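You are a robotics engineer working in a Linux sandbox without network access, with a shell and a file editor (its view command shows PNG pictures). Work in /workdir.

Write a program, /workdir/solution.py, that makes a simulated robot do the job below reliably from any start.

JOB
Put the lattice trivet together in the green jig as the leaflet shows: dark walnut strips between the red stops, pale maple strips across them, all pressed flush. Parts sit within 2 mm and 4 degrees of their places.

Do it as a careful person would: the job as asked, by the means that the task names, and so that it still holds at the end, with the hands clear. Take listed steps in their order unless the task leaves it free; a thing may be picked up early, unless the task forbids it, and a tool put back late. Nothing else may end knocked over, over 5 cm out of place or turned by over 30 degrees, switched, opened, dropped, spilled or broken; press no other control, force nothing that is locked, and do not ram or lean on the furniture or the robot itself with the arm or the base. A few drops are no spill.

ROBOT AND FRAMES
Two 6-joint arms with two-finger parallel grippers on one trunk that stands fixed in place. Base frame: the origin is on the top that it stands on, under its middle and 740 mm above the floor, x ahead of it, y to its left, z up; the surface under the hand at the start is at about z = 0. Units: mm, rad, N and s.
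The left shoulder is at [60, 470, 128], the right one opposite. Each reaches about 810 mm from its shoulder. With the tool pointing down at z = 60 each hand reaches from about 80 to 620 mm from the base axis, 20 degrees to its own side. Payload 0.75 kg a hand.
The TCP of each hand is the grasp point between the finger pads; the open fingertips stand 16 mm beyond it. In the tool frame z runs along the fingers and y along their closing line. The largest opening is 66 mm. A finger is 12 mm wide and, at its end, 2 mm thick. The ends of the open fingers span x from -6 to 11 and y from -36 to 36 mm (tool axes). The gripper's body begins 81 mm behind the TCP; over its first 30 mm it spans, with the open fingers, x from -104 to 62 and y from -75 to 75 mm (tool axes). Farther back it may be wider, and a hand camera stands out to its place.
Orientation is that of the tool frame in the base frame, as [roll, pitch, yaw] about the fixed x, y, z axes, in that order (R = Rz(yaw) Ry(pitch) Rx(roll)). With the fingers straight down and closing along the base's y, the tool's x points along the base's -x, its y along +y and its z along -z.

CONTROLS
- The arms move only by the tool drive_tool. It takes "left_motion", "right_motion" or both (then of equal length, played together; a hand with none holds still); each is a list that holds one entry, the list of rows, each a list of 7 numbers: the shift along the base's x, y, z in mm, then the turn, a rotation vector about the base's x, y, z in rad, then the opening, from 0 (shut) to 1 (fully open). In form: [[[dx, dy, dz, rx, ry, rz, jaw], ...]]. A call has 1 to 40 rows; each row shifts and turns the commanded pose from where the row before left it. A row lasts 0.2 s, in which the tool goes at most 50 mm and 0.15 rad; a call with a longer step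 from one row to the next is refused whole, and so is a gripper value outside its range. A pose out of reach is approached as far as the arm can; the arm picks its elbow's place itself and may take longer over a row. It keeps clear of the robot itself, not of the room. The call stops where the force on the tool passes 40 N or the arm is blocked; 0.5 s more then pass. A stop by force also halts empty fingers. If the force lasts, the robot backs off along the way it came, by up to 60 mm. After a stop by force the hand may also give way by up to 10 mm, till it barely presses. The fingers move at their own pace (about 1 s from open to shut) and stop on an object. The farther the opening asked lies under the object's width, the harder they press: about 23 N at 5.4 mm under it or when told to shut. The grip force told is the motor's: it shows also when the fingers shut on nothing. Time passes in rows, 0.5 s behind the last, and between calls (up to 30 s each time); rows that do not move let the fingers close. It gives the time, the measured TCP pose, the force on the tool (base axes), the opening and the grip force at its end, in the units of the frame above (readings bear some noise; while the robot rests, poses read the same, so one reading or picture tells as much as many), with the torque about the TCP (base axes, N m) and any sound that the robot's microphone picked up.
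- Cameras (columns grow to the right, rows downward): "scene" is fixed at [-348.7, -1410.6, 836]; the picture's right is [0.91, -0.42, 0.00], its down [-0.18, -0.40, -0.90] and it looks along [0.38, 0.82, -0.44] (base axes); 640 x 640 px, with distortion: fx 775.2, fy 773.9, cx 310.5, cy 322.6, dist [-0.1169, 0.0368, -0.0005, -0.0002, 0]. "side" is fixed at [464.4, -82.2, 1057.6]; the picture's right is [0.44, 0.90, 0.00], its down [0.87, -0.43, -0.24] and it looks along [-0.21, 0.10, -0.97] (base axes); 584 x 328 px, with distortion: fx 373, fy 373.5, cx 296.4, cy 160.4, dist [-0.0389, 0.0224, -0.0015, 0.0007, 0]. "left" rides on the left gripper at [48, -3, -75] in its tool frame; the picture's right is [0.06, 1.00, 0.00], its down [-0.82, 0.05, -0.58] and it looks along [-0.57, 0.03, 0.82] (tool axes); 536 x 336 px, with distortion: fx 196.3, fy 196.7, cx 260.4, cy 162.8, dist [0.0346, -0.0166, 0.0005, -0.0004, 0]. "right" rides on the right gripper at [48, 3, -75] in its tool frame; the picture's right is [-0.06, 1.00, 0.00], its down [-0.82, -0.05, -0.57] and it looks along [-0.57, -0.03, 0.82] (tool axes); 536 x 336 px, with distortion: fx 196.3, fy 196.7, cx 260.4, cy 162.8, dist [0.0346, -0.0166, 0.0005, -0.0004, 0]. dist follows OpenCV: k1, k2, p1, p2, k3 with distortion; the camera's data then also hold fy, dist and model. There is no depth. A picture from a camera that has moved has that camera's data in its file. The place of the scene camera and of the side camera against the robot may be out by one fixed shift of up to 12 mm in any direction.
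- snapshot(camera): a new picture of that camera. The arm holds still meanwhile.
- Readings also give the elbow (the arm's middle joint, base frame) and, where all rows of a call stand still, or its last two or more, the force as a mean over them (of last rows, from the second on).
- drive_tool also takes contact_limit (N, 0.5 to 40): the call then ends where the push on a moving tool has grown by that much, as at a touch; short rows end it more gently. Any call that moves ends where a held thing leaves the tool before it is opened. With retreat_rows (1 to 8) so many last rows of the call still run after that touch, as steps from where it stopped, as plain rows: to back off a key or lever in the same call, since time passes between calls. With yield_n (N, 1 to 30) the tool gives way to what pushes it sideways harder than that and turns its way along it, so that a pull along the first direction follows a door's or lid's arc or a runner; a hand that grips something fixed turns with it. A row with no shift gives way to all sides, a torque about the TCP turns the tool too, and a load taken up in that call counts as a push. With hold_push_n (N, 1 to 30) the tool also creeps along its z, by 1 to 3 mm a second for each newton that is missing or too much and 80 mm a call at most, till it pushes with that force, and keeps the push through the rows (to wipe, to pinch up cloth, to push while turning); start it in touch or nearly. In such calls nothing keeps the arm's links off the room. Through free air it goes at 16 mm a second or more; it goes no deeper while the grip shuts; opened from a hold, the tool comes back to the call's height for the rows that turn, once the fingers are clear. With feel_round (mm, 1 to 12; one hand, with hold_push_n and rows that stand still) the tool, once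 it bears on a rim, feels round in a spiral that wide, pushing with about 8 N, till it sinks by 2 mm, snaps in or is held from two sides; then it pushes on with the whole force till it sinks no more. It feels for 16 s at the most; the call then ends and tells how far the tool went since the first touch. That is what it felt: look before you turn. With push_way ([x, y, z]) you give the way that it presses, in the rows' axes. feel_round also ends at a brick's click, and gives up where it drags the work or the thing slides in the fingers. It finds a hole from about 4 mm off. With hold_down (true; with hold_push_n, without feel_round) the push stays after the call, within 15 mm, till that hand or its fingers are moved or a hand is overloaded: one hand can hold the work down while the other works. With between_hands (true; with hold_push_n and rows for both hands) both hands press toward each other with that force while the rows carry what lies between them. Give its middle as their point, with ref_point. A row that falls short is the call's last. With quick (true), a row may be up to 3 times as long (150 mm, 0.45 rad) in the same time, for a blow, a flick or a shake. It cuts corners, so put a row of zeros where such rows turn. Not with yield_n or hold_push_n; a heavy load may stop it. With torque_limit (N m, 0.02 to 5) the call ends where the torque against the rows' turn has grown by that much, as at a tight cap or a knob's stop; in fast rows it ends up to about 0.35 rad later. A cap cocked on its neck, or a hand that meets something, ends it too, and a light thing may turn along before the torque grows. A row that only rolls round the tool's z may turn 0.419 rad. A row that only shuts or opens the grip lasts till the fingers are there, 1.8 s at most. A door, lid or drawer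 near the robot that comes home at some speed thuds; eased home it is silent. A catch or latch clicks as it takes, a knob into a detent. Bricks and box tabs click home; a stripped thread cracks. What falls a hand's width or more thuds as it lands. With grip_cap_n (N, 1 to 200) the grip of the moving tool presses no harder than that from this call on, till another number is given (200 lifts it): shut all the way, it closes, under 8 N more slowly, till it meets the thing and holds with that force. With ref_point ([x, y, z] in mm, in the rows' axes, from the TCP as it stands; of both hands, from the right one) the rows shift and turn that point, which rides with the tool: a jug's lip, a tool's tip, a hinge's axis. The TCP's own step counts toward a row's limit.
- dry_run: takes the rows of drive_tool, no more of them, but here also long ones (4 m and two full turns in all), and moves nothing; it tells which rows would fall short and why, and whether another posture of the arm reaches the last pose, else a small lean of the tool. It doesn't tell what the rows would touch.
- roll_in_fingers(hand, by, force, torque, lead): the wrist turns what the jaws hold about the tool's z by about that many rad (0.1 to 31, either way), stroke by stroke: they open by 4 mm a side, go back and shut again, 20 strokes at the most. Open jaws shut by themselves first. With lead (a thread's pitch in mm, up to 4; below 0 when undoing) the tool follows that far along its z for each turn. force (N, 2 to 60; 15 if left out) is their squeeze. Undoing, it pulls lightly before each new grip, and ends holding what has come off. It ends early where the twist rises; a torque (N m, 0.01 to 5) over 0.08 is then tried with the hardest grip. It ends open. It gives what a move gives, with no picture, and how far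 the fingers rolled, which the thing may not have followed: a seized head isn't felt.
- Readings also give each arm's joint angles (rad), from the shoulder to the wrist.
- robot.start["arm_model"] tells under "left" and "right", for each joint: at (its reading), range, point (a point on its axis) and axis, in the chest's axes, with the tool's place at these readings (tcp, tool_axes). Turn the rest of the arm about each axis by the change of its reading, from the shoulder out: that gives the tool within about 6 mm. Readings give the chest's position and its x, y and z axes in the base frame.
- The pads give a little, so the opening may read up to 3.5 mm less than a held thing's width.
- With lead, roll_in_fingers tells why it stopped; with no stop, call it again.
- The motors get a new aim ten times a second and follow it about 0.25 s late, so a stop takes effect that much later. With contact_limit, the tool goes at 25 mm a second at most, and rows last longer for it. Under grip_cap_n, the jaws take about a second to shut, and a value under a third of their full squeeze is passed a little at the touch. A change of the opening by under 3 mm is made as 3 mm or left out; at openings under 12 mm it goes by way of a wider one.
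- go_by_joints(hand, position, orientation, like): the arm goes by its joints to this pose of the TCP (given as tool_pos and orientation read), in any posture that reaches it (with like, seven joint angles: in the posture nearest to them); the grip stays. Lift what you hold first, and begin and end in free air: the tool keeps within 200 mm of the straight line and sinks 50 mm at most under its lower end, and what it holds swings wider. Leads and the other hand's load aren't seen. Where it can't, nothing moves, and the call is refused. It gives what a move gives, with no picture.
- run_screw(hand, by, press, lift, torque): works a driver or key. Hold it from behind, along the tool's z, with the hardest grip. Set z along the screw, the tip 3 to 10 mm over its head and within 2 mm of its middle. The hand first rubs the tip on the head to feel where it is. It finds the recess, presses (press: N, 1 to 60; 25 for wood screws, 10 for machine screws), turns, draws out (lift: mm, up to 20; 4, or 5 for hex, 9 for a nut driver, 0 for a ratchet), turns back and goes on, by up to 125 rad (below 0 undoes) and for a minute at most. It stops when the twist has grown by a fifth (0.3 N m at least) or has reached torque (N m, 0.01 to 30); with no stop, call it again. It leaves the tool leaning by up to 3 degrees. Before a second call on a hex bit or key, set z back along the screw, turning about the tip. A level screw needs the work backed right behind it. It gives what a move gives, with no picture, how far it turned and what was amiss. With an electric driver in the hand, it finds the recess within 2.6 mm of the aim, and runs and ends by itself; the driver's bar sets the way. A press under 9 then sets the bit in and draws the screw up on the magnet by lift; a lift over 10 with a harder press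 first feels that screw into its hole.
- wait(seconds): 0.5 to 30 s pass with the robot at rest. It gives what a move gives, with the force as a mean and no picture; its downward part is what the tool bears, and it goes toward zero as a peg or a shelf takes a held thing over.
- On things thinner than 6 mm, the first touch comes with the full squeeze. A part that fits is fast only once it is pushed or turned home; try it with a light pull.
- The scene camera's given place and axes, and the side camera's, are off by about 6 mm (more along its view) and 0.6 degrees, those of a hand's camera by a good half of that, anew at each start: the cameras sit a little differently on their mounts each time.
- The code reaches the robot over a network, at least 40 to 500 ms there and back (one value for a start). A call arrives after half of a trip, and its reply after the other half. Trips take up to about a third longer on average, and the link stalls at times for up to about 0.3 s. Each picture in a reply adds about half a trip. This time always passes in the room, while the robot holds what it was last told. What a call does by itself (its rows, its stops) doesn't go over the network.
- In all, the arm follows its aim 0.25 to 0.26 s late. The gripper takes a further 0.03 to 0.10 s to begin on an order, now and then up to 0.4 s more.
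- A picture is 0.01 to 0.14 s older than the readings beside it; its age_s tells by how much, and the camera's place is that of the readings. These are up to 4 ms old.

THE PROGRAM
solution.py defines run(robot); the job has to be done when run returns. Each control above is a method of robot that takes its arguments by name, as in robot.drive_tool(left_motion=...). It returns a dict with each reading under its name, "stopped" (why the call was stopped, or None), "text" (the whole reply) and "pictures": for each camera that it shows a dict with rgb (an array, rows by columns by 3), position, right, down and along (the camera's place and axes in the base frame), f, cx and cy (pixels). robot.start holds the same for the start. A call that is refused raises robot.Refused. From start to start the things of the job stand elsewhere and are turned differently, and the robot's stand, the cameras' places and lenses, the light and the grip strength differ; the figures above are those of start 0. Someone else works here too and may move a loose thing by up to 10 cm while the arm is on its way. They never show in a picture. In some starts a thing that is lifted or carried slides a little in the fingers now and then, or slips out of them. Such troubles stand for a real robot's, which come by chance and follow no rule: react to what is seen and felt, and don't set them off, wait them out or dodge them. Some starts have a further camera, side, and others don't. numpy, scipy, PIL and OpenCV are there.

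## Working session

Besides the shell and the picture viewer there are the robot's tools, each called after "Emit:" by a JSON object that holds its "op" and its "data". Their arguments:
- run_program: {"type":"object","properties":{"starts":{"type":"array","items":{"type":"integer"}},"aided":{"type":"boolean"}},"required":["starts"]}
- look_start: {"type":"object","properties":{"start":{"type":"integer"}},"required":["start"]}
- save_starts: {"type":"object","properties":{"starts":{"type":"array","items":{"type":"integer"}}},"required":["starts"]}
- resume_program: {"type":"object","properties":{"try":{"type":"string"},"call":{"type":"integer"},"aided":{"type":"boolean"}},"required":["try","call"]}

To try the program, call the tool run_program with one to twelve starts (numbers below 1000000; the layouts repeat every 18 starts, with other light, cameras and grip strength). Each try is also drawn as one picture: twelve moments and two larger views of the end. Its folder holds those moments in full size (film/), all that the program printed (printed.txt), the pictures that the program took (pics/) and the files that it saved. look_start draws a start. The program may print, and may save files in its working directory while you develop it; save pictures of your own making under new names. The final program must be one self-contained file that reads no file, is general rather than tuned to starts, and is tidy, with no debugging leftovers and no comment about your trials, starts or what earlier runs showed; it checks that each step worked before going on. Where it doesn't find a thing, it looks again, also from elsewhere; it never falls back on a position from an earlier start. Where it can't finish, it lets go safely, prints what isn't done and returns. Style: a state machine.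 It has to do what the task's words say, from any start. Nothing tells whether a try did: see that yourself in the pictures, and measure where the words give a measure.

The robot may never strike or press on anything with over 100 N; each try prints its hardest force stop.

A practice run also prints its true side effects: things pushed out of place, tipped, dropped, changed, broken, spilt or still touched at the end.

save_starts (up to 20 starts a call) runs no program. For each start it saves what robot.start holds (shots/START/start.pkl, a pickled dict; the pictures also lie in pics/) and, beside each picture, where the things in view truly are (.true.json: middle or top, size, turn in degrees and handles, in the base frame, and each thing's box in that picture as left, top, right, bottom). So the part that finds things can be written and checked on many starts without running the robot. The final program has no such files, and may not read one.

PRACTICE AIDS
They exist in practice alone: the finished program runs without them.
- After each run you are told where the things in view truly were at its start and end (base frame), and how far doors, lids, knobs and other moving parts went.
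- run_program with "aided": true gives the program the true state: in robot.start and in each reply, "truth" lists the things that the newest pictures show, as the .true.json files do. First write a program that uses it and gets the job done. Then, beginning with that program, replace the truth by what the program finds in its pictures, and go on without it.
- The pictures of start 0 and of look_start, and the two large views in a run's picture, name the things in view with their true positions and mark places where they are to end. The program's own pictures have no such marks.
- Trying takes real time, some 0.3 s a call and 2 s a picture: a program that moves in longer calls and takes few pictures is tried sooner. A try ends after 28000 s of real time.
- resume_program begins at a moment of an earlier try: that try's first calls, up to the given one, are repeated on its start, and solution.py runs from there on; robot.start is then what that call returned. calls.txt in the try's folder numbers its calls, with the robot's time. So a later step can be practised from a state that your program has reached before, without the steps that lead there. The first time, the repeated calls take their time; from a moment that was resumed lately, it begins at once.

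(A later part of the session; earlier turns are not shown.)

```bash
cd /workdir/dev; wc -l p*.py dbg.py util.py; cat build.sh; cat p1.py
```

```text
   87 p1.py
  507 p2.py
  222 p3.py
  115 p4.py
  404 p5.py
   31 probe1.py
   25 probe2.py
   24 probe3.py
   59 dbg.py
   19 util.py
 1493 total
#!/bin/bash
cd /workdir/dev
if [ "$1" = final ]; then cat p1.py p2.py p3.py p4.py p5.py | grep -v '#DBG' > ../solution.py
else cat p1.py p2.py p3.py p4.py p5.py dbg.py > ../solution.py; fi
python -m py_compile ../solution.py && wc -l ../solution.py
"""Assembles the lattice trivet in its jig.

The arms are soft and their readings are off, so every fine move is closed over
the hand cameras: edge models of the jig, the strips and the fingertips are
fitted to the pictures.  A state machine (class Job) takes each strip through
finding, gripping, carrying, seating, pressing and checking.

Units are mm, rad and N.  Poses are 4 x 4 matrices; a small change of a pose is
a shift and a rotation vector about the pose's own origin, in world axes.
"""
import itertools
from dataclasses import dataclass
from enum import Enum, auto

import cv2
import numpy as np
from scipy.spatial import ConvexHull
from scipy.spatial.transform import Rotation

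DEG = np.pi / 180

# The kit.  A strip's frame lies in its middle: x along it, z up as it is built in.
PITCH = 42.0
LONG, SHORT = 208.0, 124.0
WIDTH, HEIGHT = 14.0, 18.0
NOTCH, CHAMFER = 14.4, 1.5
# The jig's frame lies in the middle of its plate's top, y along the walnut strips.
PLATE_HALF, PLATE_TOP = 124.0, 12.0
BLOCK_HALF, BLOCK_TOP = 13.7, 3.7

# The gripper: opening and the middle of the fingers' ends in the tool frame.
FULL_OPENING = 66.0
TIP = np.array([3.0, 0.0, 16.5])


# ---------------------------------------------------------------- poses

def rotation(vector):
    return cv2.Rodrigues(np.asarray(vector, float))[0]


def frame(position=(0, 0, 0), axes=np.eye(3)):
    pose = np.eye(4)
    pose[:3, :3], pose[:3, 3] = axes, position
    return pose


def level(x, y, z, yaw):
    return frame((x, y, z), rotation((0, 0, yaw)))


def inverse(pose):
    return frame(-pose[:3, :3].T @ pose[:3, 3], pose[:3, :3].T)


def moved(pose, change):
    return frame(pose[:3, 3] + change[:3], rotation(change[3:]) @ pose[:3, :3])


def gap(goal, pose):
    """The change that takes pose to goal."""
    turn = Rotation.from_matrix(goal[:3, :3] @ pose[:3, :3].T).as_rotvec()
    return np.r_[goal[:3, 3] - pose[:3, 3], turn]


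def apply(pose, points):
    return np.asarray(points, float) @ pose[:3, :3].T + pose[:3, 3]


def heading(pose):
    return np.arctan2(pose[1, 0], pose[0, 0])


def wrap(angle, period=2 * np.pi):
    return (angle + period / 2) % period - period / 2


def spread(pose, shift, turn, pivot=None):
    """Covariance of a pose from deviations in mm and degrees along its own axes."""
    axes = np.kron(np.eye(2), pose[:3, :3])
    if pivot is not None:
        axes[:3, 3:] = np.cross(pose[:3, :3].T, pose[:3, 3] - pivot).T
    sigma = np.r_[np.broadcast_to(shift, 3), np.broadcast_to(turn, 3) * DEG]
    return axes @ np.diag(sigma ** 2) @ axes.T


HALF_TURN = level(0, 0, 0, np.pi)
```

```bash
cd /workdir/dev; cat p2.py
```

```text
# ---------------------------------------------------------------- edge models

BLOCK, STOP, PLATE, WALNUT, MAPLE, FINGER, TOOTH, ANY = range(8)
# For each kind of edge: the mix of red, green and blue that is larger inside than
# outside, and the least step that counts, as a share of the brightness there.
# A TOOTH of a walnut strip stands out from the notch behind it; ANY is any change of colour.
EDGE_MIX = np.array([[1, -1, 0], [1, -1, 0], [-1, 1, 0], [.6, -1.5, .4], [0, 0, 1],
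                     [-.33, -.33, -.33], [.33, .33, .33], [0, 0, 0]], np.float32)
EDGE_STEP = np.array([0.05, 0.15, 0.05, 0.045, 0.025, 0.2, 0.06, 0.07])
SPACING = 2.5


@dataclass
class Shape:
    """Points on the edges of a rigid thing, and the boxes that it fills."""
    point: np.ndarray
    tangent: np.ndarray
    faces: np.ndarray
    kind: np.ndarray
    boxes: np.ndarray


def shape_of(parts):
    """Builds a Shape from convex parts, each a kind and its corners."""
    boxes = np.array([[np.min(c, axis=0), np.max(c, axis=0)] for _, c in parts], float)
    rows = []
    for kind, corners in parts:
        hull = ConvexHull(corners)
        for i, simplex in enumerate(hull.simplices):
            for k, j in enumerate(hull.neighbors[i]):
                one, other = hull.equations[i, :3], hull.equations[j, :3]
                a, b = hull.points[np.delete(simplex, k)]
                length = np.linalg.norm(b - a)
                if j < i or one @ other > 0.999 or length < 6:
                    continue
                for s in np.linspace(2, length - 2, int(length / SPACING)):
                    rows.append(np.r_[a + (b - a) * s / length, (b - a) / length, one, other, kind])
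    rows = np.array(rows)
    point, faces = rows[:, :3], rows[:, 6:12].reshape(-1, 2, 3)
    keep = np.ones(len(rows), bool)
    if len({kind for kind, _ in parts}) == 1:
        # Where two parts of one piece of wood meet, there is no edge.
        for k in (0, 1):
            probe = (point + 0.2 * faces[:, k] - 0.1 * faces[:, 1 - k])[:, None]
            square = abs(faces[:, k]).max(1) > 0.99
            keep &= ~(square & ((probe > boxes[:, 0]) & (probe < boxes[:, 1])).all(2).any(1))
    return Shape(point[keep], rows[keep, 3:6], faces[keep], rows[keep, 12].astype(int), boxes)


def box_corners(xs, ys, zs):
    return list(itertools.product(xs, ys, zs))


def jig_shape():
    parts = [(PLATE, box_corners((-PLATE_HALF, PLATE_HALF), (-PLATE_HALF, PLATE_HALF), (-PLATE_TOP, 0)))]
    for x, y in itertools.product((np.arange(4) - 1.5) * PITCH, repeat=2):
        corners = []
        for half, zs in ((BLOCK_HALF, (0, BLOCK_TOP - CHAMFER)), (BLOCK_HALF - CHAMFER, (BLOCK_TOP,))):
            corners += box_corners((x - half, x + half), (y - half, y + half), zs)
        parts.append((BLOCK, corners))
    for row, side in itertools.product(range(-2, 3), (-1, 1)):
        y = (LONG if abs(row) < 2 else SHORT) / 2 + 0.4
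        section = ((y, 0), (y, 3.2), (y + 1.4, 4.6), (y + 8.8, 4.6), (y + 8.8, 0))
        parts.append((STOP, [(row * PITCH + x, side * v, z) for x in (-6, 6) for v, z in section]))
    return shape_of(parts)


def strip_shape(wood, length):
    """Walnut strips have their notches up, maple strips down."""
    up = 1 if wood == WALNUT else -1
    sides, half = (-WIDTH / 2, WIDTH / 2), HEIGHT / 2
    parts = [(wood, box_corners((-length / 2, length / 2), sides, (-up * half, 0)))]
    count = int(length / PITCH) + 1
    notches = (np.arange(count) - (count - 1) / 2) * PITCH
    for a, b in zip(np.r_[-length / 2, notches + NOTCH / 2], np.r_[notches - NOTCH / 2, length / 2]):
        top = (a + CHAMFER * (a > -length / 2), b - CHAMFER * (b < length / 2))
        parts.append((wood, box_corners((a, b), sides, (0, up * (half - CHAMFER)))
                      + box_corners(top, sides, (up * half,))))
    return shape_of(parts)


JIG = jig_shape()
STOPS = slice(-10, None)
STRIPS = {(wood, length): strip_shape(wood, length)
          for wood in (WALNUT, MAPLE) for length in (LONG, SHORT)}

# One finger's outline as the hand camera sees it, y counted from its pad outward.
FINGER_FAR = np.array([[-1.9, 0.1, 16.6], [-16.4, 4.1, -23.4]])
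FINGER_END = np.array([[-1.9, 0.1, 16.6], [7.5, 0.1, 16.6]])
FINGER_NEAR = np.array([[7.9, 2.0, 16.6], [14.2, 14.3, -13.4]])
FINGER_COVER = np.array([[-30.0, 7.0, -58.0], [-1.9, 0.1, 16.6], [7.9, 0.1, 16.6], [7.9, 2.0, 16.6],
                         [19.2, 23.5, -36.0], [20.0, 110.0, -36.0], [-30.0, 110.0, -58.0]])


@dataclass(eq=False)
class Body:
    """A shape at a pose.  With a covariance, a fit may move it.

    A tracked body is known closely enough for any edge of the picture to count as its own.
    """
    shape: Shape
    pose: np.ndarray
    cov: np.ndarray = None
    tracked: bool = False
    shown: int = 0
    support: float = 0.0
    ends: tuple = (False, False)


class Strip(Body):
    """A strip of the kit at a pose."""

    def __init__(self, wood, length, pose, cov=None, tracked=False):
        super().__init__(STRIPS[wood, length], pose, cov, tracked)
        self.wood, self.length = wood, length

    def at(self, pose, cov=None, tracked=False):
        return Strip(self.wood, self.length, pose, cov, tracked)

    def facing(self, direction):
        """The strip's pose, turned end for end if its x points against a direction."""
        return self.pose if self.pose[:3, 0] @ direction > 0 else self.pose @ HALF_TURN

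    def line(self):
        return apply(self.pose, np.linspace((-self.length / 2, 0, 0), (self.length / 2, 0, 0), 15))

    def distance(self, points):
        """How far points lie from the strip's middle line, seen from above."""
        local = apply(inverse(level(*self.pose[:3, 3], heading(self.pose))), points)
        return np.hypot(np.maximum(abs(local[..., 0]) - self.length / 2, 0), local[..., 1])

    def miss(self, goal):
        """Where its two ends lie from those of a goal pose: along, across and up."""
        ends = np.array([[-self.length / 2, 0, 0], [self.length / 2, 0, 0]])
        return apply(inverse(goal) @ self.facing(goal[:3, 0]), ends) - ends

    def is_clear(self):
        """Whether the last fit found the strip beyond doubt."""
        return all(self.ends) and self.support > (0.88 if self.wood == MAPLE else 0.72) and self.shown > 40


# ---------------------------------------------------------------- pictures

class Picture:
    """A hand camera's picture and its lens."""

    def __init__(self, data):
        self.rgb = cv2.GaussianBlur(data["rgb"].astype(np.float32), (0, 0), 0.6)
        self.focal = np.array([data["f"], data.get("fy", data["f"])])
        self.middle = np.array([data["cx"], data["cy"]])
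        self.dist = np.array(data.get("dist", np.zeros(5)), float)
        axes = np.array([data["right"], data["down"], data["along"]]).T
        self.read_pose = frame(data["position"], Rotation.from_matrix(axes).as_matrix())
        self.free = np.ones(self.rgb.shape[:2], np.uint8)

    def project(self, camera, points):
        local = (points - camera[:3, 3]) @ camera[:3, :3]
        depth = np.maximum(local[..., 2], 0.3 * np.linalg.norm(local, axis=-1))
        x, y = local[..., 0] / depth, local[..., 1] / depth
        r = np.minimum(x * x + y * y, 3.0)
        k1, k2, p1, p2, k3 = self.dist
        scale = 1 + r * (k1 + r * (k2 + r * k3))
        return np.stack([x * scale + 2 * p1 * x * y + p2 * (r + 2 * x * x),
                         y * scale + 2 * p2 * x * y + p1 * (r + 2 * y * y)], -1) * self.focal + self.middle

    def colours(self, pixels):
        return cv2.remap(self.rgb, pixels.astype(np.float32), None, cv2.INTER_LINEAR,
                         borderMode=cv2.BORDER_REPLICATE)

    def is_free(self, pixels):
        """Whether pixels lie in the picture and clear of the fingers."""
        x, y = np.moveaxis(np.rint(pixels).astype(int), -1, 0)
        rows, columns = self.free.shape
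        inside = (x > 1) & (x < columns - 2) & (y > 1) & (y < rows - 2)
        return inside & (self.free[y * inside, x * inside] > 0)

    def hide_fingers(self, mount, opening):
        self.free[:] = 1
        for side in (-1, 1):
            corners = (FINGER_COVER + (0, opening / 2, 0)) * (1, side, 1)
            outline = np.concatenate([np.linspace(a, b, 12) for a, b in zip(corners, np.roll(corners, -1, 0))])
            cv2.fillPoly(self.free, [np.rint(self.project(mount, outline)).astype(np.int32)], 0)
        self.free = cv2.erode(self.free, np.ones((7, 7), np.uint8))

    def normals(self, camera, points, tangents, outward):
        """Pixels of edge points, the edges' outward normals there and pixels per mm along them."""
        pixels = self.project(camera, points)
        along = (self.project(camera, points + 0.1 * tangents) - pixels) / 0.1
        scale = np.linalg.norm(along, axis=1) + 1e-9
        normals = along[:, ::-1] * (-1, 1) / scale[:, None]
        side = ((self.project(camera, points + 0.1 * outward) - pixels) * normals).sum(1)
        return pixels, normals * np.where(side < 0, -1, 1)[:, None], scale

    def steps(self, pixels, normals, kinds, reach):
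        """Offsets along the normals, and each edge's step there in units of the least that counts."""
        offsets = np.arange(-reach - 1, reach + 1.01, 0.25)
        probes = pixels[:, None] + offsets[:, None] * normals[:, None]
        colours, free = self.colours(probes), self.is_free(probes)
        change, mean = colours[:, :-8] - colours[:, 8:], (colours[:, :-8] + colours[:, 8:]) / 2 + 1
        steps = (change * EDGE_MIX[kinds][:, None]).sum(2)
        # A change of hue weighs more than one of brightness, which a shadow makes too.
        hue = change - mean * (change.sum(2) / mean.sum(2))[..., None]
        steps = np.where((kinds == ANY)[:, None], np.hypot(change.mean(2), 2 * np.linalg.norm(hue, axis=2)), steps)
        least = EDGE_STEP[kinds] * colours.mean((1, 2)) + np.where(kinds == ANY, 4, 1)
        return offsets[4:-4], steps * free[:, :-8] * free[:, 8:] / least[:, None]

    def find_edges(self, pixels, normals, kinds, reach):
        """Searches along each normal; gives the edge's pixel and whether there is one."""
        offsets, steps = self.steps(pixels, normals, kinds, reach)
        best = (steps * np.exp(-0.5 * (offsets / reach) ** 2)).argmax(1)
        peak = steps[np.arange(len(best)), best]
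        share = np.maximum(steps - 0.6 * peak[:, None], 0) * (abs(offsets - offsets[best, None]) <= 2)
        shift = (share * offsets).sum(1) / (share.sum(1) + 1e-9)
        return pixels + shift[:, None] * normals, (peak > 1) & (abs(offsets[best]) < reach)

    def slopes(self, camera, points, normals):
        """How far a point's image moves along its normal for each mm that the point moves."""
        pixels = self.project(camera, points)
        return np.stack([((self.project(camera, points + 0.01 * axis) - pixels) * normals).sum(1) / 0.01
                         for axis in np.eye(3)], 1)

    def plan_view(self, camera, ground):
        """Colours at a grid of world points, and where the picture shows them well."""
        pixels = self.project(camera, ground)
        rays = ground - camera[:3, 3]
        rays /= np.linalg.norm(rays, axis=-1, keepdims=True)
        return self.colours(pixels) + 1, self.is_free(pixels) & (rays[..., 2] < -0.3) & (rays @ camera[:3, 2] > 0.5)


def crosses_boxes(eye, points, body, margin, beyond, parts=slice(None)):
    """Whether the rays from the eye to the points (or on, beyond them) pass through parts of a body."""
    back = inverse(body.pose)
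    start = apply(back, eye)
    rays = (apply(back, points) - start)[:, None] + 1e-9
    one = (body.shape.boxes[parts, 0] - margin - start) / rays
    other = (body.shape.boxes[parts, 1] + margin - start) / rays
    enter, leave = np.minimum(one, other).max(2), np.maximum(one, other).min(2)
    return ((enter < leave) & (leave > 0) & (beyond | (enter < 1))).any(1)


def visible_edges(picture, camera, body, others):
    """A body's edge points that the picture should show, with pixels, normals, kinds and weights."""
    shape, eye = body.shape, camera[:3, 3]
    facing = np.einsum("ij,ikj->ik", apply(inverse(body.pose), eye) - shape.point, shape.faces)
    use = facing[:, 0] * facing[:, 1] < 0
    outward = shape.faces.sum(1)
    if shape.kind[0] == MAPLE and not body.tracked:
        # Maple hardly stands out from the bench, but its lit top does from all around it.
        upward = shape.faces @ body.pose[2, :3] > 0.8
        use = (upward & (facing > 0)).any(1)
        outward = (shape.faces * ~upward[..., None]).sum(1)
    index = np.flatnonzero(use)
    points = apply(body.pose, shape.point[index])
    rays = points - eye
    use = picture.is_free(picture.project(camera, points))
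    use &= rays @ camera[:3, 2] > 0.5 * np.linalg.norm(rays, axis=1)
    index, points = index[use], points[use]
    use = ~crosses_boxes(eye, points, body, -0.8, False)
    kinds = np.where(body.tracked, ANY, shape.kind[index])
    if shape.kind[0] == WALNUT or body.tracked:
        # An edge with more of the same strip behind it shows only at the teeth of a walnut strip.
        backed, rays = crosses_boxes(eye, points, body, -0.8, True), points - eye
        kinds[backed & (np.hypot(*rays[:, :2].T) > -rays[:, 2])] = TOOTH
        use &= ~backed | (body.tracked and shape.kind[0] == WALNUT) & (abs(shape.tangent[index, 1]) > 0.9)
    for other in others:
        alike = shape.kind[0] == other.shape.kind[0] and (body.tracked or shape.kind[0] == WALNUT)
        if other is not body:
            use &= ~crosses_boxes(eye, points, other, 1.0, shape is JIG or alike)
        if body.tracked and other.shape is JIG:
            use &= ~crosses_boxes(eye, points, other, 2.5, True, STOPS)
    index, points = index[use], points[use]
    axes = body.pose[:3, :3].T
    pixels, normals, scale = picture.normals(camera, points, shape.tangent[index] @ axes, outward[index] @ axes)
    return index, pixels, normals, kinds[use], np.minimum(1, scale * SPACING / 4)


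def fit(picture, camera, camera_cov, bodies, reaches, blockers=()):
    """Moves the camera and the loose bodies till the bodies' edges lie on the picture's.

    The edges are searched within each of the reaches (pixels) in turn.  Each body gets its
    pose, covariance and the share of its edges that the picture bears out.  Returns the
    camera's pose and covariance.
    """
    eye = Body(None, camera, camera_cov)
    loose = [b for b in [eye, *bodies] if b.cov is not None]
    column = {id(b): 6 * i for i, b in enumerate(loose)}
    expected = [b.pose for b in loose]
    size = 6 * len(loose) + len(EDGE_STEP)
    prior = np.eye(size) / 0.3 ** 2
    for i, b in enumerate(loose):
        prior[6 * i:6 * i + 6, 6 * i:6 * i + 6] = np.linalg.inv(b.cov)
    # Blur and glare make each kind of thing look a little larger or smaller than it is.
    swell = np.zeros(len(EDGE_STEP))
    information = prior
    for reach in reaches:
        edges = []
        for body in bodies:
            index, pixels, normals, kinds, weight = visible_edges(picture, eye.pose, body, [*bodies, *blockers])
            body.shown, body.support, body.ends = len(index), 0.0, (False, False)
            if len(index):
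                target, found = picture.find_edges(pixels, normals, kinds, reach)
                edges.append((body, index, target, normals, kinds, weight, found))
        for _ in range(3):
            information = prior.copy()
            pull = prior @ np.concatenate([gap(e, b.pose) for e, b in zip(expected, loose)] + [-swell])
            for body, index, target, normals, kinds, weight, found in edges:
                points = apply(body.pose, body.shape.point[index])
                miss = ((target - picture.project(eye.pose, points)) * normals).sum(1) - swell[kinds]
                slopes = picture.slopes(eye.pose, points, normals)
                rows = np.zeros((len(index), size))
                rows[np.arange(len(index)), 6 * len(loose) + kinds] = 1
                for sign, b in ((-1, eye), (1, body)):
                    if id(b) in column:
                        rows[:, column[id(b)]:column[id(b)] + 6] = sign * np.c_[
                            slopes, np.cross(points - b.pose[:3, 3], slopes)]
                noise = reach / 5
                trust = found * weight / (noise ** 2 + miss ** 2)
                information += rows.T @ (rows * trust[:, None])
                pull += rows.T @ (trust * miss)
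            change = np.linalg.solve(information, pull)
            for i, b in enumerate(loose):
                b.pose = moved(b.pose, change[6 * i:6 * i + 6])
            swell += change[6 * len(loose):]
    cov = np.linalg.inv(information)
    for i, b in enumerate(loose):
        b.cov = cov[6 * i:6 * i + 6, 6 * i:6 * i + 6]
    for body, index, target, normals, kinds, weight, found in edges:
        miss = ((target - picture.project(eye.pose, apply(body.pose, body.shape.point[index]))) * normals).sum(1)
        good = found & (abs(miss - swell[kinds]) < 1.3)
        body.support = float(weight @ good / weight.sum())
        if body.shape is not JIG and good.any():
            body.ends = ends_shown(picture, body, index[good], target[good], normals[good])
    return eye.pose, eye.cov


def ends_shown(picture, strip, index, pixels, normals):
    """For each end of a strip: whether its edge was found, with another colour beyond it."""
    shape, kind = strip.shape, strip.wood
    probes = pixels[:, None] + np.array([-2.0, 3.0, 6.0])[:, None] * normals[:, None]
    colours = picture.colours(probes)
    tone = colours @ EDGE_MIX[kind]
    plain = np.median(tone[:, 0]) - tone[:, 1:].max(1) > EDGE_STEP[kind] * colours.mean()
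    plain = (plain | strip.tracked) & picture.is_free(probes[:, 1]) & (abs(shape.tangent[index, 1]) > 0.9)
    x = shape.point[index, 0] / shape.boxes[0, 1, 0]
    return tuple(bool((plain & (side * x > 0.999)).sum() >= 2) for side in (-1, 1))


# ---------------------------------------------------------------- finding things

def find_mount(picture, nominal, opening):
    """Where the camera truly sits on the tool, from the fingertips in its picture; or None."""
    points, tangents, outward = [], [], []
    for side in (-1, 1):
        for (a, b), count in ((FINGER_FAR, 14), (FINGER_END, 8), (FINGER_NEAR, 14)):
            for share in np.linspace(0.15, 0.85, count):
                point = a + (b - a) * share
                points.append((point + (0, opening / 2, 0)) * (1, side, 1))
                tangents.append((b - a) * (1, side, 1) / np.linalg.norm(b - a))
                outward.append((point - (3, 4, 4)) * (1, side, 1))
    points, tangents, outward = np.array(points), np.array(tangents), np.array(outward)
    kinds = np.full(len(points), FINGER)
    _, normals, _ = picture.normals(nominal, points, tangents, outward)
    shifts = np.array(list(itertools.product(np.arange(-11, 11.1, 1.0), np.arange(-11, 11.1, 1.0),
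                                             np.arange(-14, 14.1, 2.0))))
    pixels = picture.project(nominal, points - shifts[:, None])
    inner, outer = (picture.colours(pixels + s * normals).mean(2) + 5 for s in (-2.0, 2.0))
    mount = frame(nominal[:3, 3] + shifts[np.minimum(np.log(outer / inner), 0.7).sum(1).argmax()], nominal[:3, :3])
    prior = np.linalg.inv(spread(nominal, 5, 0.3))
    for reach in (4, 3, 2.5, 2.5):
        pixels, normals, _ = picture.normals(mount, points, tangents, outward)
        target, found = picture.find_edges(pixels, normals, kinds, reach)
        miss = ((target - pixels) * normals).sum(1)
        slopes = picture.slopes(mount, points, normals)
        rows = -np.c_[slopes, np.cross(points - mount[:3, 3], slopes)]
        trust = found / ((reach / 4) ** 2 + miss ** 2)
        mount = moved(mount, np.linalg.solve(prior + rows.T @ (rows * trust[:, None]),
                                             prior @ gap(nominal, mount) + rows.T @ (trust * miss)))
    return mount if np.mean(found & (abs(miss) < 0.8)) > 0.7 else None


def ground_grid(middle, half, step, z):
    ticks = np.arange(-half, half + 0.1, step)
    x, y = np.meshgrid(middle[0] + ticks, middle[1] + ticks)
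    return np.stack([x, y, np.full_like(x, z)], -1)


def greenness(colours):
    red, green, blue = np.moveaxis(colours, -1, 0)
    return ((2 * green - red - blue) > 0.055 * colours.sum(-1)) & (green > 0.97 * red)


def find_jig(picture, camera):
    """The jig's pose as seen from a roughly known camera pose, or None."""
    step = 3.0
    ground = ground_grid(camera[:2, 3] + 150 * camera[:2, 2], 600, step, PLATE_TOP)
    colours, valid = picture.plan_view(camera, ground)
    green = (np.where(greenness(colours), 1, -1) * valid).astype(np.float32)
    around = ground_grid((0, 0), 195, step, 0)
    guesses = []
    for yaw in np.arange(-45, 45, 3) * DEG:
        local = abs(apply(level(0, 0, 0, -yaw), around)[..., :2])
        block = (abs(local % PITCH - PITCH / 2) < BLOCK_HALF).all(-1) & (local < 2 * PITCH).all(-1)
        out = local.max(-1) - PLATE_HALF
        pattern = np.select([block, out < 0, out < 18], [-2, 1, -0.5]).astype(np.float32)
        score = cv2.filter2D(green, -1, pattern, borderType=cv2.BORDER_CONSTANT)
        guesses.append((score.max(), *ground.reshape(-1, 3)[score.argmax()], yaw))
    _, x, y, z, yaw = max(guesses)
    best, most = None, 0
    for quarter, dx, dy in [(q, *d) for d in ((0, 0), (7, 0), (-7, 0), (0, 7), (0, -7)) for q in (0, 1)]:
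        pose = level(x + dx, y + dy, z, yaw + quarter * np.pi / 2)
        jig = Body(JIG, pose, spread(pose, 12, 4))
        fit(picture, camera, None, [jig], (10, 8, 5, 3, 2.5))
        if jig.support > most and jig.shown > 250:
            best, most = jig, jig.support
        if quarter and most > 0.85:
            break
    return best.pose if most > 0.7 else None


def bar_guesses(picture, camera, wood, middle, half, z):
    """Places where the plan view shows a bar of this wood's colour: (length, pose), best first."""
    step = 2.0
    ground = ground_grid(middle, half, step, z + (HEIGHT / 2 if wood == MAPLE else 3))
    colours, valid = picture.plan_view(camera, ground)
    if wood == MAPLE:
        tone, flank, enough = np.log(colours[..., 2]), 6, 0.12
    else:
        dark = -np.log(colours[..., 1])
        tone, flank, enough = dark - 0.6 * (colours[..., 0] < 1.12 * colours[..., 1]), 8, 0.4
    tone = np.where(valid, tone, np.nan).astype(np.float32)
    size = tone.shape[0]
    centre = (size - 1) / 2
    guesses = []
    for yaw in np.arange(-90, 90, 3.0):
        turned = cv2.warpAffine(tone, cv2.getRotationMatrix2D((centre, centre), yaw, 1), (size, size),
                                borderValue=np.nan)
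        core = np.minimum(np.roll(turned, 1, 0), np.roll(turned, -1, 0))
        ridge = core - np.maximum(np.roll(turned, flank, 0), np.roll(turned, -flank, 0))
        vote = np.nan_to_num(np.clip(ridge / enough, 0, 1) - 0.4).astype(np.float32)
        for length in (LONG, SHORT):
            inner, outer = (cv2.boxFilter(vote, -1, (int(n / step) | 1, 1), normalize=False,
                                          borderType=cv2.BORDER_CONSTANT) for n in (length, length + 40))
            score = 2 * inner - outer
            peaks = (score == cv2.dilate(score, np.ones((9, 41), np.uint8))) & (inner > 12)
            for row, col in zip(*np.nonzero(peaks)):
                pose = level(*middle[:2], z, yaw * DEG) @ frame(((col - centre) * step, (row - centre) * step, 0))
                guesses.append((score[row, col], length, pose))
    return [guess[1:] for guess in sorted(guesses, key=lambda guess: -guess[0])]


def refit(picture, camera, strip, others):
    """Fits a loose strip to a picture, from the best of a few starts along its length."""
    near = picture.focal[0] / np.linalg.norm(strip.pose[:3, 3] - camera[:3, 3])
    doubt = np.sqrt(strip.pose[:3, 0] @ strip.cov[:3, :3] @ strip.pose[:3, 0])
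    trials = []
    for shift in (0, -doubt, doubt, -2 * doubt, 2 * doubt):
        trial = strip.at(strip.pose @ frame((shift, 0, 0)), strip.cov)
        fit(picture, camera, None, [trial], (3 + 4 * near, 3 + 2 * near, 3, 2.5), others)
        trials.append(trial)
        if trial.support < 0.4 or trial.is_clear():
            break
    return max(trials, key=lambda trial: trial.support + 0.2 * sum(trial.ends))


def track(picture, camera, strip, others):
    """Fits a strip that may have shifted a little: tries many poses by its covariance, refines the best."""
    strip = strip.at(strip.pose, strip.cov, True)
    root, draws = np.linalg.cholesky(strip.cov), np.random.default_rng(0).standard_normal((12000, 6))
    expected = strip.pose
    for scale in (1.0, 0.3):
        index, pixels, normals, kinds, weight = visible_edges(picture, camera, strip, others)
        if len(index) < 10:
            return strip
        offsets, steps = picture.steps(pixels, normals, kinds, 30)
        merit = cv2.GaussianBlur((steps / (2 + abs(steps))).astype(np.float32), (9, 1), 2)
        # The few edges that run across the strip are all that tell its place along it.
        weight = weight * np.where(abs(strip.shape.tangent[index, 1]) > 0.9, 4, 1)
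        points = apply(strip.pose, strip.shape.point[index])
        slopes = picture.slopes(camera, points, normals)
        changes = scale * np.r_[draws, draws[:4000] / 4] @ root.T
        shifts = changes @ np.c_[slopes, np.cross(points - strip.pose[:3, 3], slopes)].T
        columns = np.clip(np.rint((shifts - offsets[0]) * 4), 0, len(offsets) - 1).astype(int)
        unlikely = np.linalg.norm(np.linalg.solve(root, (changes + gap(strip.pose, expected)).T), axis=0)
        score = merit[np.arange(len(index)), columns] @ weight - 1.5 * unlikely
        strip.pose = moved(strip.pose, changes[score.argmax()])
    fit(picture, camera, None, [strip], (2.5, 2.5, 2), others)
    return strip


def find_strips(picture, camera, wood, middle, half, others):
    """The strips of one wood that stand on the bench around a place and show from end to end."""
    found, tried = [], []
    for length, pose in bar_guesses(picture, camera, wood, middle, half, HEIGHT / 2):
        guess = Strip(wood, length, pose, spread(pose, (6, 5, 2.5), (0.5, 0.8, 3)))
        if any(np.mean(strip.distance(guess.line()) < 11) > 0.25 for strip in found):
            continue
        if any(other.length == length and other.distance(guess.line()).max() < 14 for other in tried):
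            continue
        tried.append(guess)
        strip = refit(picture, camera, guess, [*others, *found])
        if strip.is_clear():
            found.append(strip)
        if len(tried) > len(found) + 8:
            break
    return found
```

```bash
cd /workdir/dev; cat p3.py p4.py
```

```text
# ---------------------------------------------------------------- arms

JOINTS = [0, 1, 3, 4, 5, 6]
STIFFNESS = np.array([60.0, 310.0, 300.0, 60.0, 60.0, 30.0]) * 1000
ROW_SHIFT, ROW_TURN = 48.0, 0.14
REACH = 585.0
# How much each joint's sag and dead band may change over a move of one radian,
# and how far the tool strays from its aim in any one call.
LAG_DRIFT = np.array([1, 12, 12, 3, 4, 1, 4, 4, 3, 1.5, 1.5, 2]) * 1e-3
SCATTER = np.array([0.7, 0.7, 0.9, 2e-3, 2e-3, 2.5e-3])


class Stopped(Exception):
    """A move could not be made to its end."""


def fingers_at(pose, lean=0.0):
    """The tool with its fingertips at a pose: pointing down, looking along x, its wrist drawn back by lean."""
    return pose @ frame(axes=rotation((0, -lean, 0)) @ np.diag([-1.0, 1.0, -1.0])) @ frame(-TIP)


def raised(pose, height):
    return frame((0, 0, height)) @ pose


def drawn_back(tool, distance, sideways=0.0):
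    """A pose of the tool, moved back along its fingers and toward its camera's side."""
    return tool @ frame((sideways, 0, -distance))


class Arm:
    """One arm: its kinematics, what its readings lack, and moves that allow for friction.

    A joint comes to rest short of its command by a sag and by a dead band against the
    way it went.  Both are learnt from each free move and added to the next.
    """

    def __init__(self, robot, hand):
        self.robot, self.hand = robot, hand
        model, chest = robot.start["arm_model"][hand], np.array(robot.start["chest position"])
        self.points = np.array(model["point"])[JOINTS] + chest
        self.axes = np.array(model["axis"])[JOINTS]
        self.axes /= np.linalg.norm(self.axes, axis=1)[:, None]
        self.home = np.array(model["at"])[JOINTS]
        self.home_pose = frame(model["tcp"] + chest, Rotation.from_matrix(np.array(model["tool_axes"]).T).as_matrix())
        self.shoulder = self.points[1]
        self.side = np.sign(self.shoulder[1])
        self.offsets, self.error = np.zeros(6), np.zeros(6)
        self.sag, self.band = np.array([[0, -14, -10, 0, 0, 0], [5, 9, 6, 2, 2, 4]]) * 1e-3
        self.lag_cov = np.diag((LAG_DRIFT / 2) ** 2)
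        self.take(robot.start)
        self.command, self.opening = self.angles, FULL_OPENING
        self.read_mount = inverse(self.read_pose) @ Picture(robot.start["pictures"][hand]).read_pose
        self.mount = None

    def take(self, reply):
        self.angles = np.array(reply[self.hand + "_joint angles"])[JOINTS]
        self.width = reply[self.hand + "_width"]
        self.force = np.array(reply[self.hand + "_ft_force"])
        self.refine(frame(reply[self.hand + "_tool_pos"],
                          Rotation.from_euler("xyz", reply[self.hand + "_orientation"]).as_matrix()))

    def refine(self, read_pose):
        """Makes the joint angles agree with a reading of the tool's pose, which is finer than theirs."""
        self.read_pose = read_pose
        pose, slopes = self.forward(self.angles)
        self.angles = self.angles + np.linalg.solve(slopes, gap(read_pose, pose))

    def picture(self):
        """A new picture of the hand camera.  Its place tells how far the arm has crept."""
        picture = Picture(self.robot.snapshot(camera=self.hand)["pictures"][self.hand])
        self.refine(picture.read_pose @ inverse(self.read_mount))
        if self.mount is not None:
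            picture.hide_fingers(self.mount, self.width)
        return picture

    def forward(self, angles):
        """The tool's pose at these joint angles, and how each joint changes it."""
        chain, points, axes = np.eye(4), [], []
        for point, axis, angle in zip(self.points, self.axes, angles - self.home):
            points.append(apply(chain, point))
            axes.append(chain[:3, :3] @ axis)
            turn = rotation(axis * angle)
            chain = chain @ frame(point - turn @ point, turn)
        pose = chain @ self.home_pose
        return pose, np.hstack([np.cross(axes, pose[:3, 3] - points), axes]).T

    def solve(self, pose, angles):
        """The joint readings, near the given ones, at which the tool truly has this pose."""
        goal, angles = moved(pose, -self.error), angles + self.offsets
        for _ in range(40):
            there, slopes = self.forward(angles)
            step = np.linalg.solve(slopes, gap(goal, there))
            angles = angles + step / max(1, abs(step).max() / 0.3)
            if abs(step).max() < 1e-4:
                return angles - self.offsets
        raise Stopped("the pose is out of reach")

    @property
    def pose(self):
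        return moved(self.forward(self.angles + self.offsets)[0], self.error)

    def wrist(self, pose):
        """Where the wrist lies from the shoulder at this pose of the tool."""
        return pose[:3, 3] - 200 * pose[:3, 2] - self.shoulder

    def stretch(self, pose):
        return np.linalg.norm(self.wrist(pose))

    def bearing(self, point):
        return np.arctan2(point[1] - self.shoulder[1], point[0] - self.shoulder[0])

    def twist(self, pose):
        """The camera's heading, counted from straight away from the shoulder."""
        return wrap(heading(pose @ HALF_TURN) - self.bearing(pose[:3, 3]))

    def within_reach(self, pose):
        """The pose, shifted toward or away from the shoulder as far as need be."""
        wrist = self.wrist(pose)
        out = np.linalg.norm(wrist[:2])
        wanted = np.clip(out, 240, np.sqrt((REACH - 20) ** 2 - wrist[2] ** 2))
        return frame(np.r_[wrist[:2] * (wanted / out - 1), 0]) @ pose

    def line(self, start, goal, speed, about=np.eye(4)):
        """Poses from start to goal that ease in and out.  The frame about, on the tool, goes straight."""
        turn = self.twist(goal) + self.bearing(goal[:3, 3]) - self.twist(start) - self.bearing(start[:3, 3])
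        turn = np.array([0, 0, 0, 0, 0, turn])
        rest = gap(moved(goal @ about, -turn), start @ about)
        count = int(max(np.linalg.norm(rest[:3]), 260 * np.linalg.norm((rest + turn)[3:])) * 1.5 / speed) + 2
        shares = (1 - np.cos(np.linspace(0, np.pi, count + 1)[1:])) / 2
        return [moved(moved(start @ about, rest * share), turn * share) @ inverse(about) for share in shares]

    def route(self, goals, speed=35.0, about=np.eye(4)):
        starts = [self.pose, *goals]
        return [pose for start, goal in zip(starts, goals) for pose in self.line(start, goal, speed, about)]

    def rows(self, commands):
        poses = [self.forward(command)[0] for command in (self.command, *commands)]
        return [gap(pose, last) for last, pose in zip(poses, poses[1:])]

    def path(self, poses):
        """The joint angles at each of a row of poses."""
        return list(itertools.accumulate(poses, lambda last, pose: self.solve(pose, last), initial=self.angles))[1:]

    def can_follow(self, poses):
        """Asks the robot whether the tool can pass through these poses."""
        try:
            commands = self.path(poses)
        except Stopped:
            return False
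        chosen = np.unique(np.linspace(0, len(poses) - 1, 36).round().astype(int))
        rows = [[*map(float, row), self.opening / FULL_OPENING] for row in self.rows([commands[i] for i in chosen])]
        text = self.robot.dry_run(**{self.hand + "_motion": [rows]})["text"]
        if "fall short" in text: print("   dry:", text[:200])  #DBG
        return "fall short" not in text

    def send(self, commands):
        """Plays joint commands as rows of the tool."""
        rows = []
        for step in self.rows(commands):
            parts = int(max(np.linalg.norm(step[:3]) / ROW_SHIFT, np.linalg.norm(step[3:]) / ROW_TURN)) + 1
            rows += [[*map(float, step / parts), self.opening / FULL_OPENING]] * parts
        self.command = commands[-1]
        for first in range(0, len(rows), 40):
            reply = self.robot.drive_tool(**{self.hand + "_motion": [rows[first:first + 40]]})
            self.take(reply)
            if reply["stopped"]:
                self.command = self.angles
                raise Stopped(reply["stopped"])

    def follow(self, path, free=True):
        """Takes the joints along a path, one step a row; free tells that it ends without touching."""
        angles, way, commands = self.angles, np.zeros(6), []
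        for goal in path:
            going = abs(goal - angles) > 1.2e-3
            way, angles = np.where(going, np.sign(goal - angles), way), np.where(going, goal, angles)
            commands.append(np.where(way, goal, angles) + self.sag + way * self.band)
        self.lag_cov += np.diag((LAG_DRIFT * (0.03 + np.linalg.norm(angles - self.angles))) ** 2)
        self.send(commands)
        if free and way.any():
            self.learn(way)

    def learn(self, way):
        """Updates sag and dead band from where the joints that moved have come to rest."""
        used = np.flatnonzero(way)
        rows = np.hstack([np.eye(6), np.diag(way)])[used]
        noise = (np.linalg.inv(self.forward(self.angles)[1]) * SCATTER)[used]
        gain = self.lag_cov @ rows.T @ np.linalg.inv(rows @ self.lag_cov @ rows.T + noise @ noise.T)
        change = gain @ (self.command - self.angles - self.sag - way * self.band)[used]
        self.sag, self.band = self.sag + change[:6], np.maximum(self.band + change[6:], 0)
        self.lag_cov -= gain @ rows @ self.lag_cov

    def go(self, *goals, speed=35.0, free=True, about=np.eye(4)):
        self.follow(self.path(self.route(goals, speed, about)), free)

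    def approach(self, pose):
        """Comes down to a pose with a run-up of every joint, so that friction acts alike each time."""
        goal = self.solve(pose, self.angles)
        down = goal - self.solve(raised(pose, 8), goal)
        run_up = np.where(down < -5e-4, -1, 1) * np.maximum(abs(down), 8e-3)
        self.follow([(self.angles + goal - run_up) / 2] + [goal - run_up * share for share in (1, 1, 0.7, 0.35, 0.1, 0)])

    def jump(self, pose):
        """Goes by the joints, which also makes the robot's commanded pose known."""
        self.command = self.solve(pose, self.angles) + self.sag
        goal = self.forward(self.command)[0]
        self.take(self.robot.go_by_joints(hand=self.hand, position=goal[:3, 3].tolist(),
                                          orientation=Rotation.from_matrix(goal[:3, :3]).as_euler("xyz").tolist(),
                                          like=np.insert(self.command, 2, 0).tolist()))

    def set_opening(self, opening):
        if opening != self.opening:
            self.opening = opening
            self.send([self.command])

    def push(self, *forces):
        """Presses straight down from where the tool stands, with one force (N) a row."""
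        yielding = -self.forward(self.angles)[1][2] / STIFFNESS
        friction = self.band * np.clip(yielding / 2e-4, -1, 1)
        self.send([self.angles + self.sag + force * yielding + (force > 0) * friction for force in forces])


# ---------------------------------------------------------------- the bench

WOOD_NAMES = {WALNUT: "walnut", MAPLE: "maple"}


@dataclass(frozen=True)
class Slot:
    """The place of one strip in the jig."""
    wood: int
    row: int

    @property
    def length(self):
        return LONG if abs(self.row) < 2 else SHORT

    def strip(self, jig):
        offset = self.row * PITCH
        x, y, yaw = (offset, 0, np.pi / 2) if self.wood == WALNUT else (0, offset, 0)
        return Strip(self.wood, self.length, jig @ level(x, y, HEIGHT / 2, yaw), tracked=True)

    def __str__(self):
        return f"{'long' if self.length == LONG else 'short'} {WOOD_NAMES[self.wood]} strip in row {self.row:+d}"


# The leaflet's steps, in its order.
STEPS = [[Slot(wood, row) for row in rows] for wood in (WALNUT, MAPLE) for rows in ((0, -1, 1), (-2, 2))]


class Bench:
    """What is known of the jig and the strips, and the looks that tell it."""

    def __init__(self, arms):
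        self.arms = arms
        self.jig = None
        self.sightings = []
        self.loose = []
        self.filled = []

    def calibrate(self, arm, tool):
        """Adds a sighting of the tool in the jig's frame; refits all joint offsets and the jig's place."""
        for other, _, earlier in self.sightings:
            if other is arm and np.linalg.norm(gap(tool, earlier) * (1, 1, 1, 200, 200, 200)) < 60:
                return
        self.sightings.append((arm, arm.angles, tool))
        prior = np.diag(np.r_[np.tile([1, 1.5, 1.5, 3, 3, 3], 2) * DEG, 1e3, 1e3, 10] ** -2.0)
        weight = np.array([1.2, 1.2, 1.2, 0.25 * DEG, 0.25 * DEG, 0.25 * DEG]) ** -2
        for _ in range(4):
            information = prior.copy()
            pull = -prior @ np.concatenate([a.offsets for a in self.arms] + [np.zeros(3)])
            for seen_by, angles, seen in self.sightings:
                pose, slopes = seen_by.forward(angles + seen_by.offsets)
                x, y, _ = pose[:3, 3] - self.jig[:3, 3]
                rows = np.zeros((6, 15))
                first = 6 * self.arms.index(seen_by)
                rows[:, first:first + 6] = slopes
                rows[[0, 1, 0, 1, 5], [12, 13, 14, 14, 14]] = -1, -1, y, -x, -1
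                information += rows.T @ (rows * weight[:, None])
                pull += rows.T @ (weight * gap(self.jig @ seen, pose))
            change = np.linalg.solve(information, pull)
            for i, each in enumerate(self.arms):
                each.offsets = each.offsets + change[6 * i:6 * i + 6]
            self.jig = moved(self.jig, np.r_[change[12:14], 0, 0, 0, change[14]])

    def sight_jig(self, arm, picture):
        """Searches a whole picture for the jig and calibrates by it; tells whether it was there."""
        seen = find_jig(picture, arm.pose @ arm.mount)
        if seen is not None:
            seen = seen if seen[0, 0] > 0 else seen @ HALF_TURN
            if self.jig is None:
                self.jig = level(*seen[:2, 3], PLATE_TOP, heading(seen))
            self.calibrate(arm, inverse(seen) @ arm.pose)
        return seen is not None

    def fixed(self):
        return [Body(JIG, self.jig)] + [slot.strip(self.jig) for slot in self.filled]

    def look(self, arm, held=None):
        """Takes a picture and, where it shows enough of the jig, corrects the arm's pose by it.

        A held strip is given at its pose in the tool frame.  Returns the picture and the camera's pose.
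        """
        picture = arm.picture()
        arm.error = np.zeros(6)
        bodies, tool = self.fixed(), arm.pose
        blockers = self.loose + ([held.at(tool @ held.pose)] if held else [])
        camera, cov = fit(picture, tool @ arm.mount, spread(tool, 2.5, 0.7), bodies, (7, 5, 3, 2.5), blockers)
        if bodies[0].support > 0.7 and bodies[0].shown > 45:
            arm.error = gap(camera @ inverse(arm.mount), tool)
        DEBUG.look(self, arm, picture, camera, bodies, blockers)  #DBG
        return picture, arm.pose @ arm.mount

    def measure(self, picture, camera, slot):
        """The strip in a slot as a picture shows it, or None if it isn't to be seen there."""
        wanted = slot.strip(self.jig)
        others = [body for body in self.fixed() if not np.allclose(body.pose, wanted.pose) or body.shape is JIG]
        for shift, turn in (((0.3, 0.8, 2), (1, 1.5, 0.5)), ((4, 3, 3), (3, 2, 2))):
            strip = track(picture, camera, wanted.at(wanted.pose, spread(wanted.pose, shift, turn)), others)
            DEBUG.show(picture, camera, [strip], f"slot{slot.wood}{slot.row:+d}")  #DBG
            if strip.support > 0.72 and strip.shown > 25:
                return strip
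        return None

    def spot(self, picture, camera, wood, middle, half):
        """Notes the loose strips of one wood that a picture shows from end to end; returns them."""
        seen = []
        for strip in find_strips(picture, camera, wood, middle, half, self.fixed()):
            x, y, _ = abs(apply(inverse(self.jig), strip.line())).T
            behind = apply(inverse(self.jig), strip.pose[:3, 3])[0] > PLATE_HALF and y.max() < 240
            if np.maximum(x, y).min() > PLATE_HALF and not behind:
                self.loose = [s for s in self.loose if s.distance(strip.line()).min() > 10] + [strip]
                seen.append(strip)
        DEBUG.show(picture, camera, seen, "spot")  #DBG
        return seen
```

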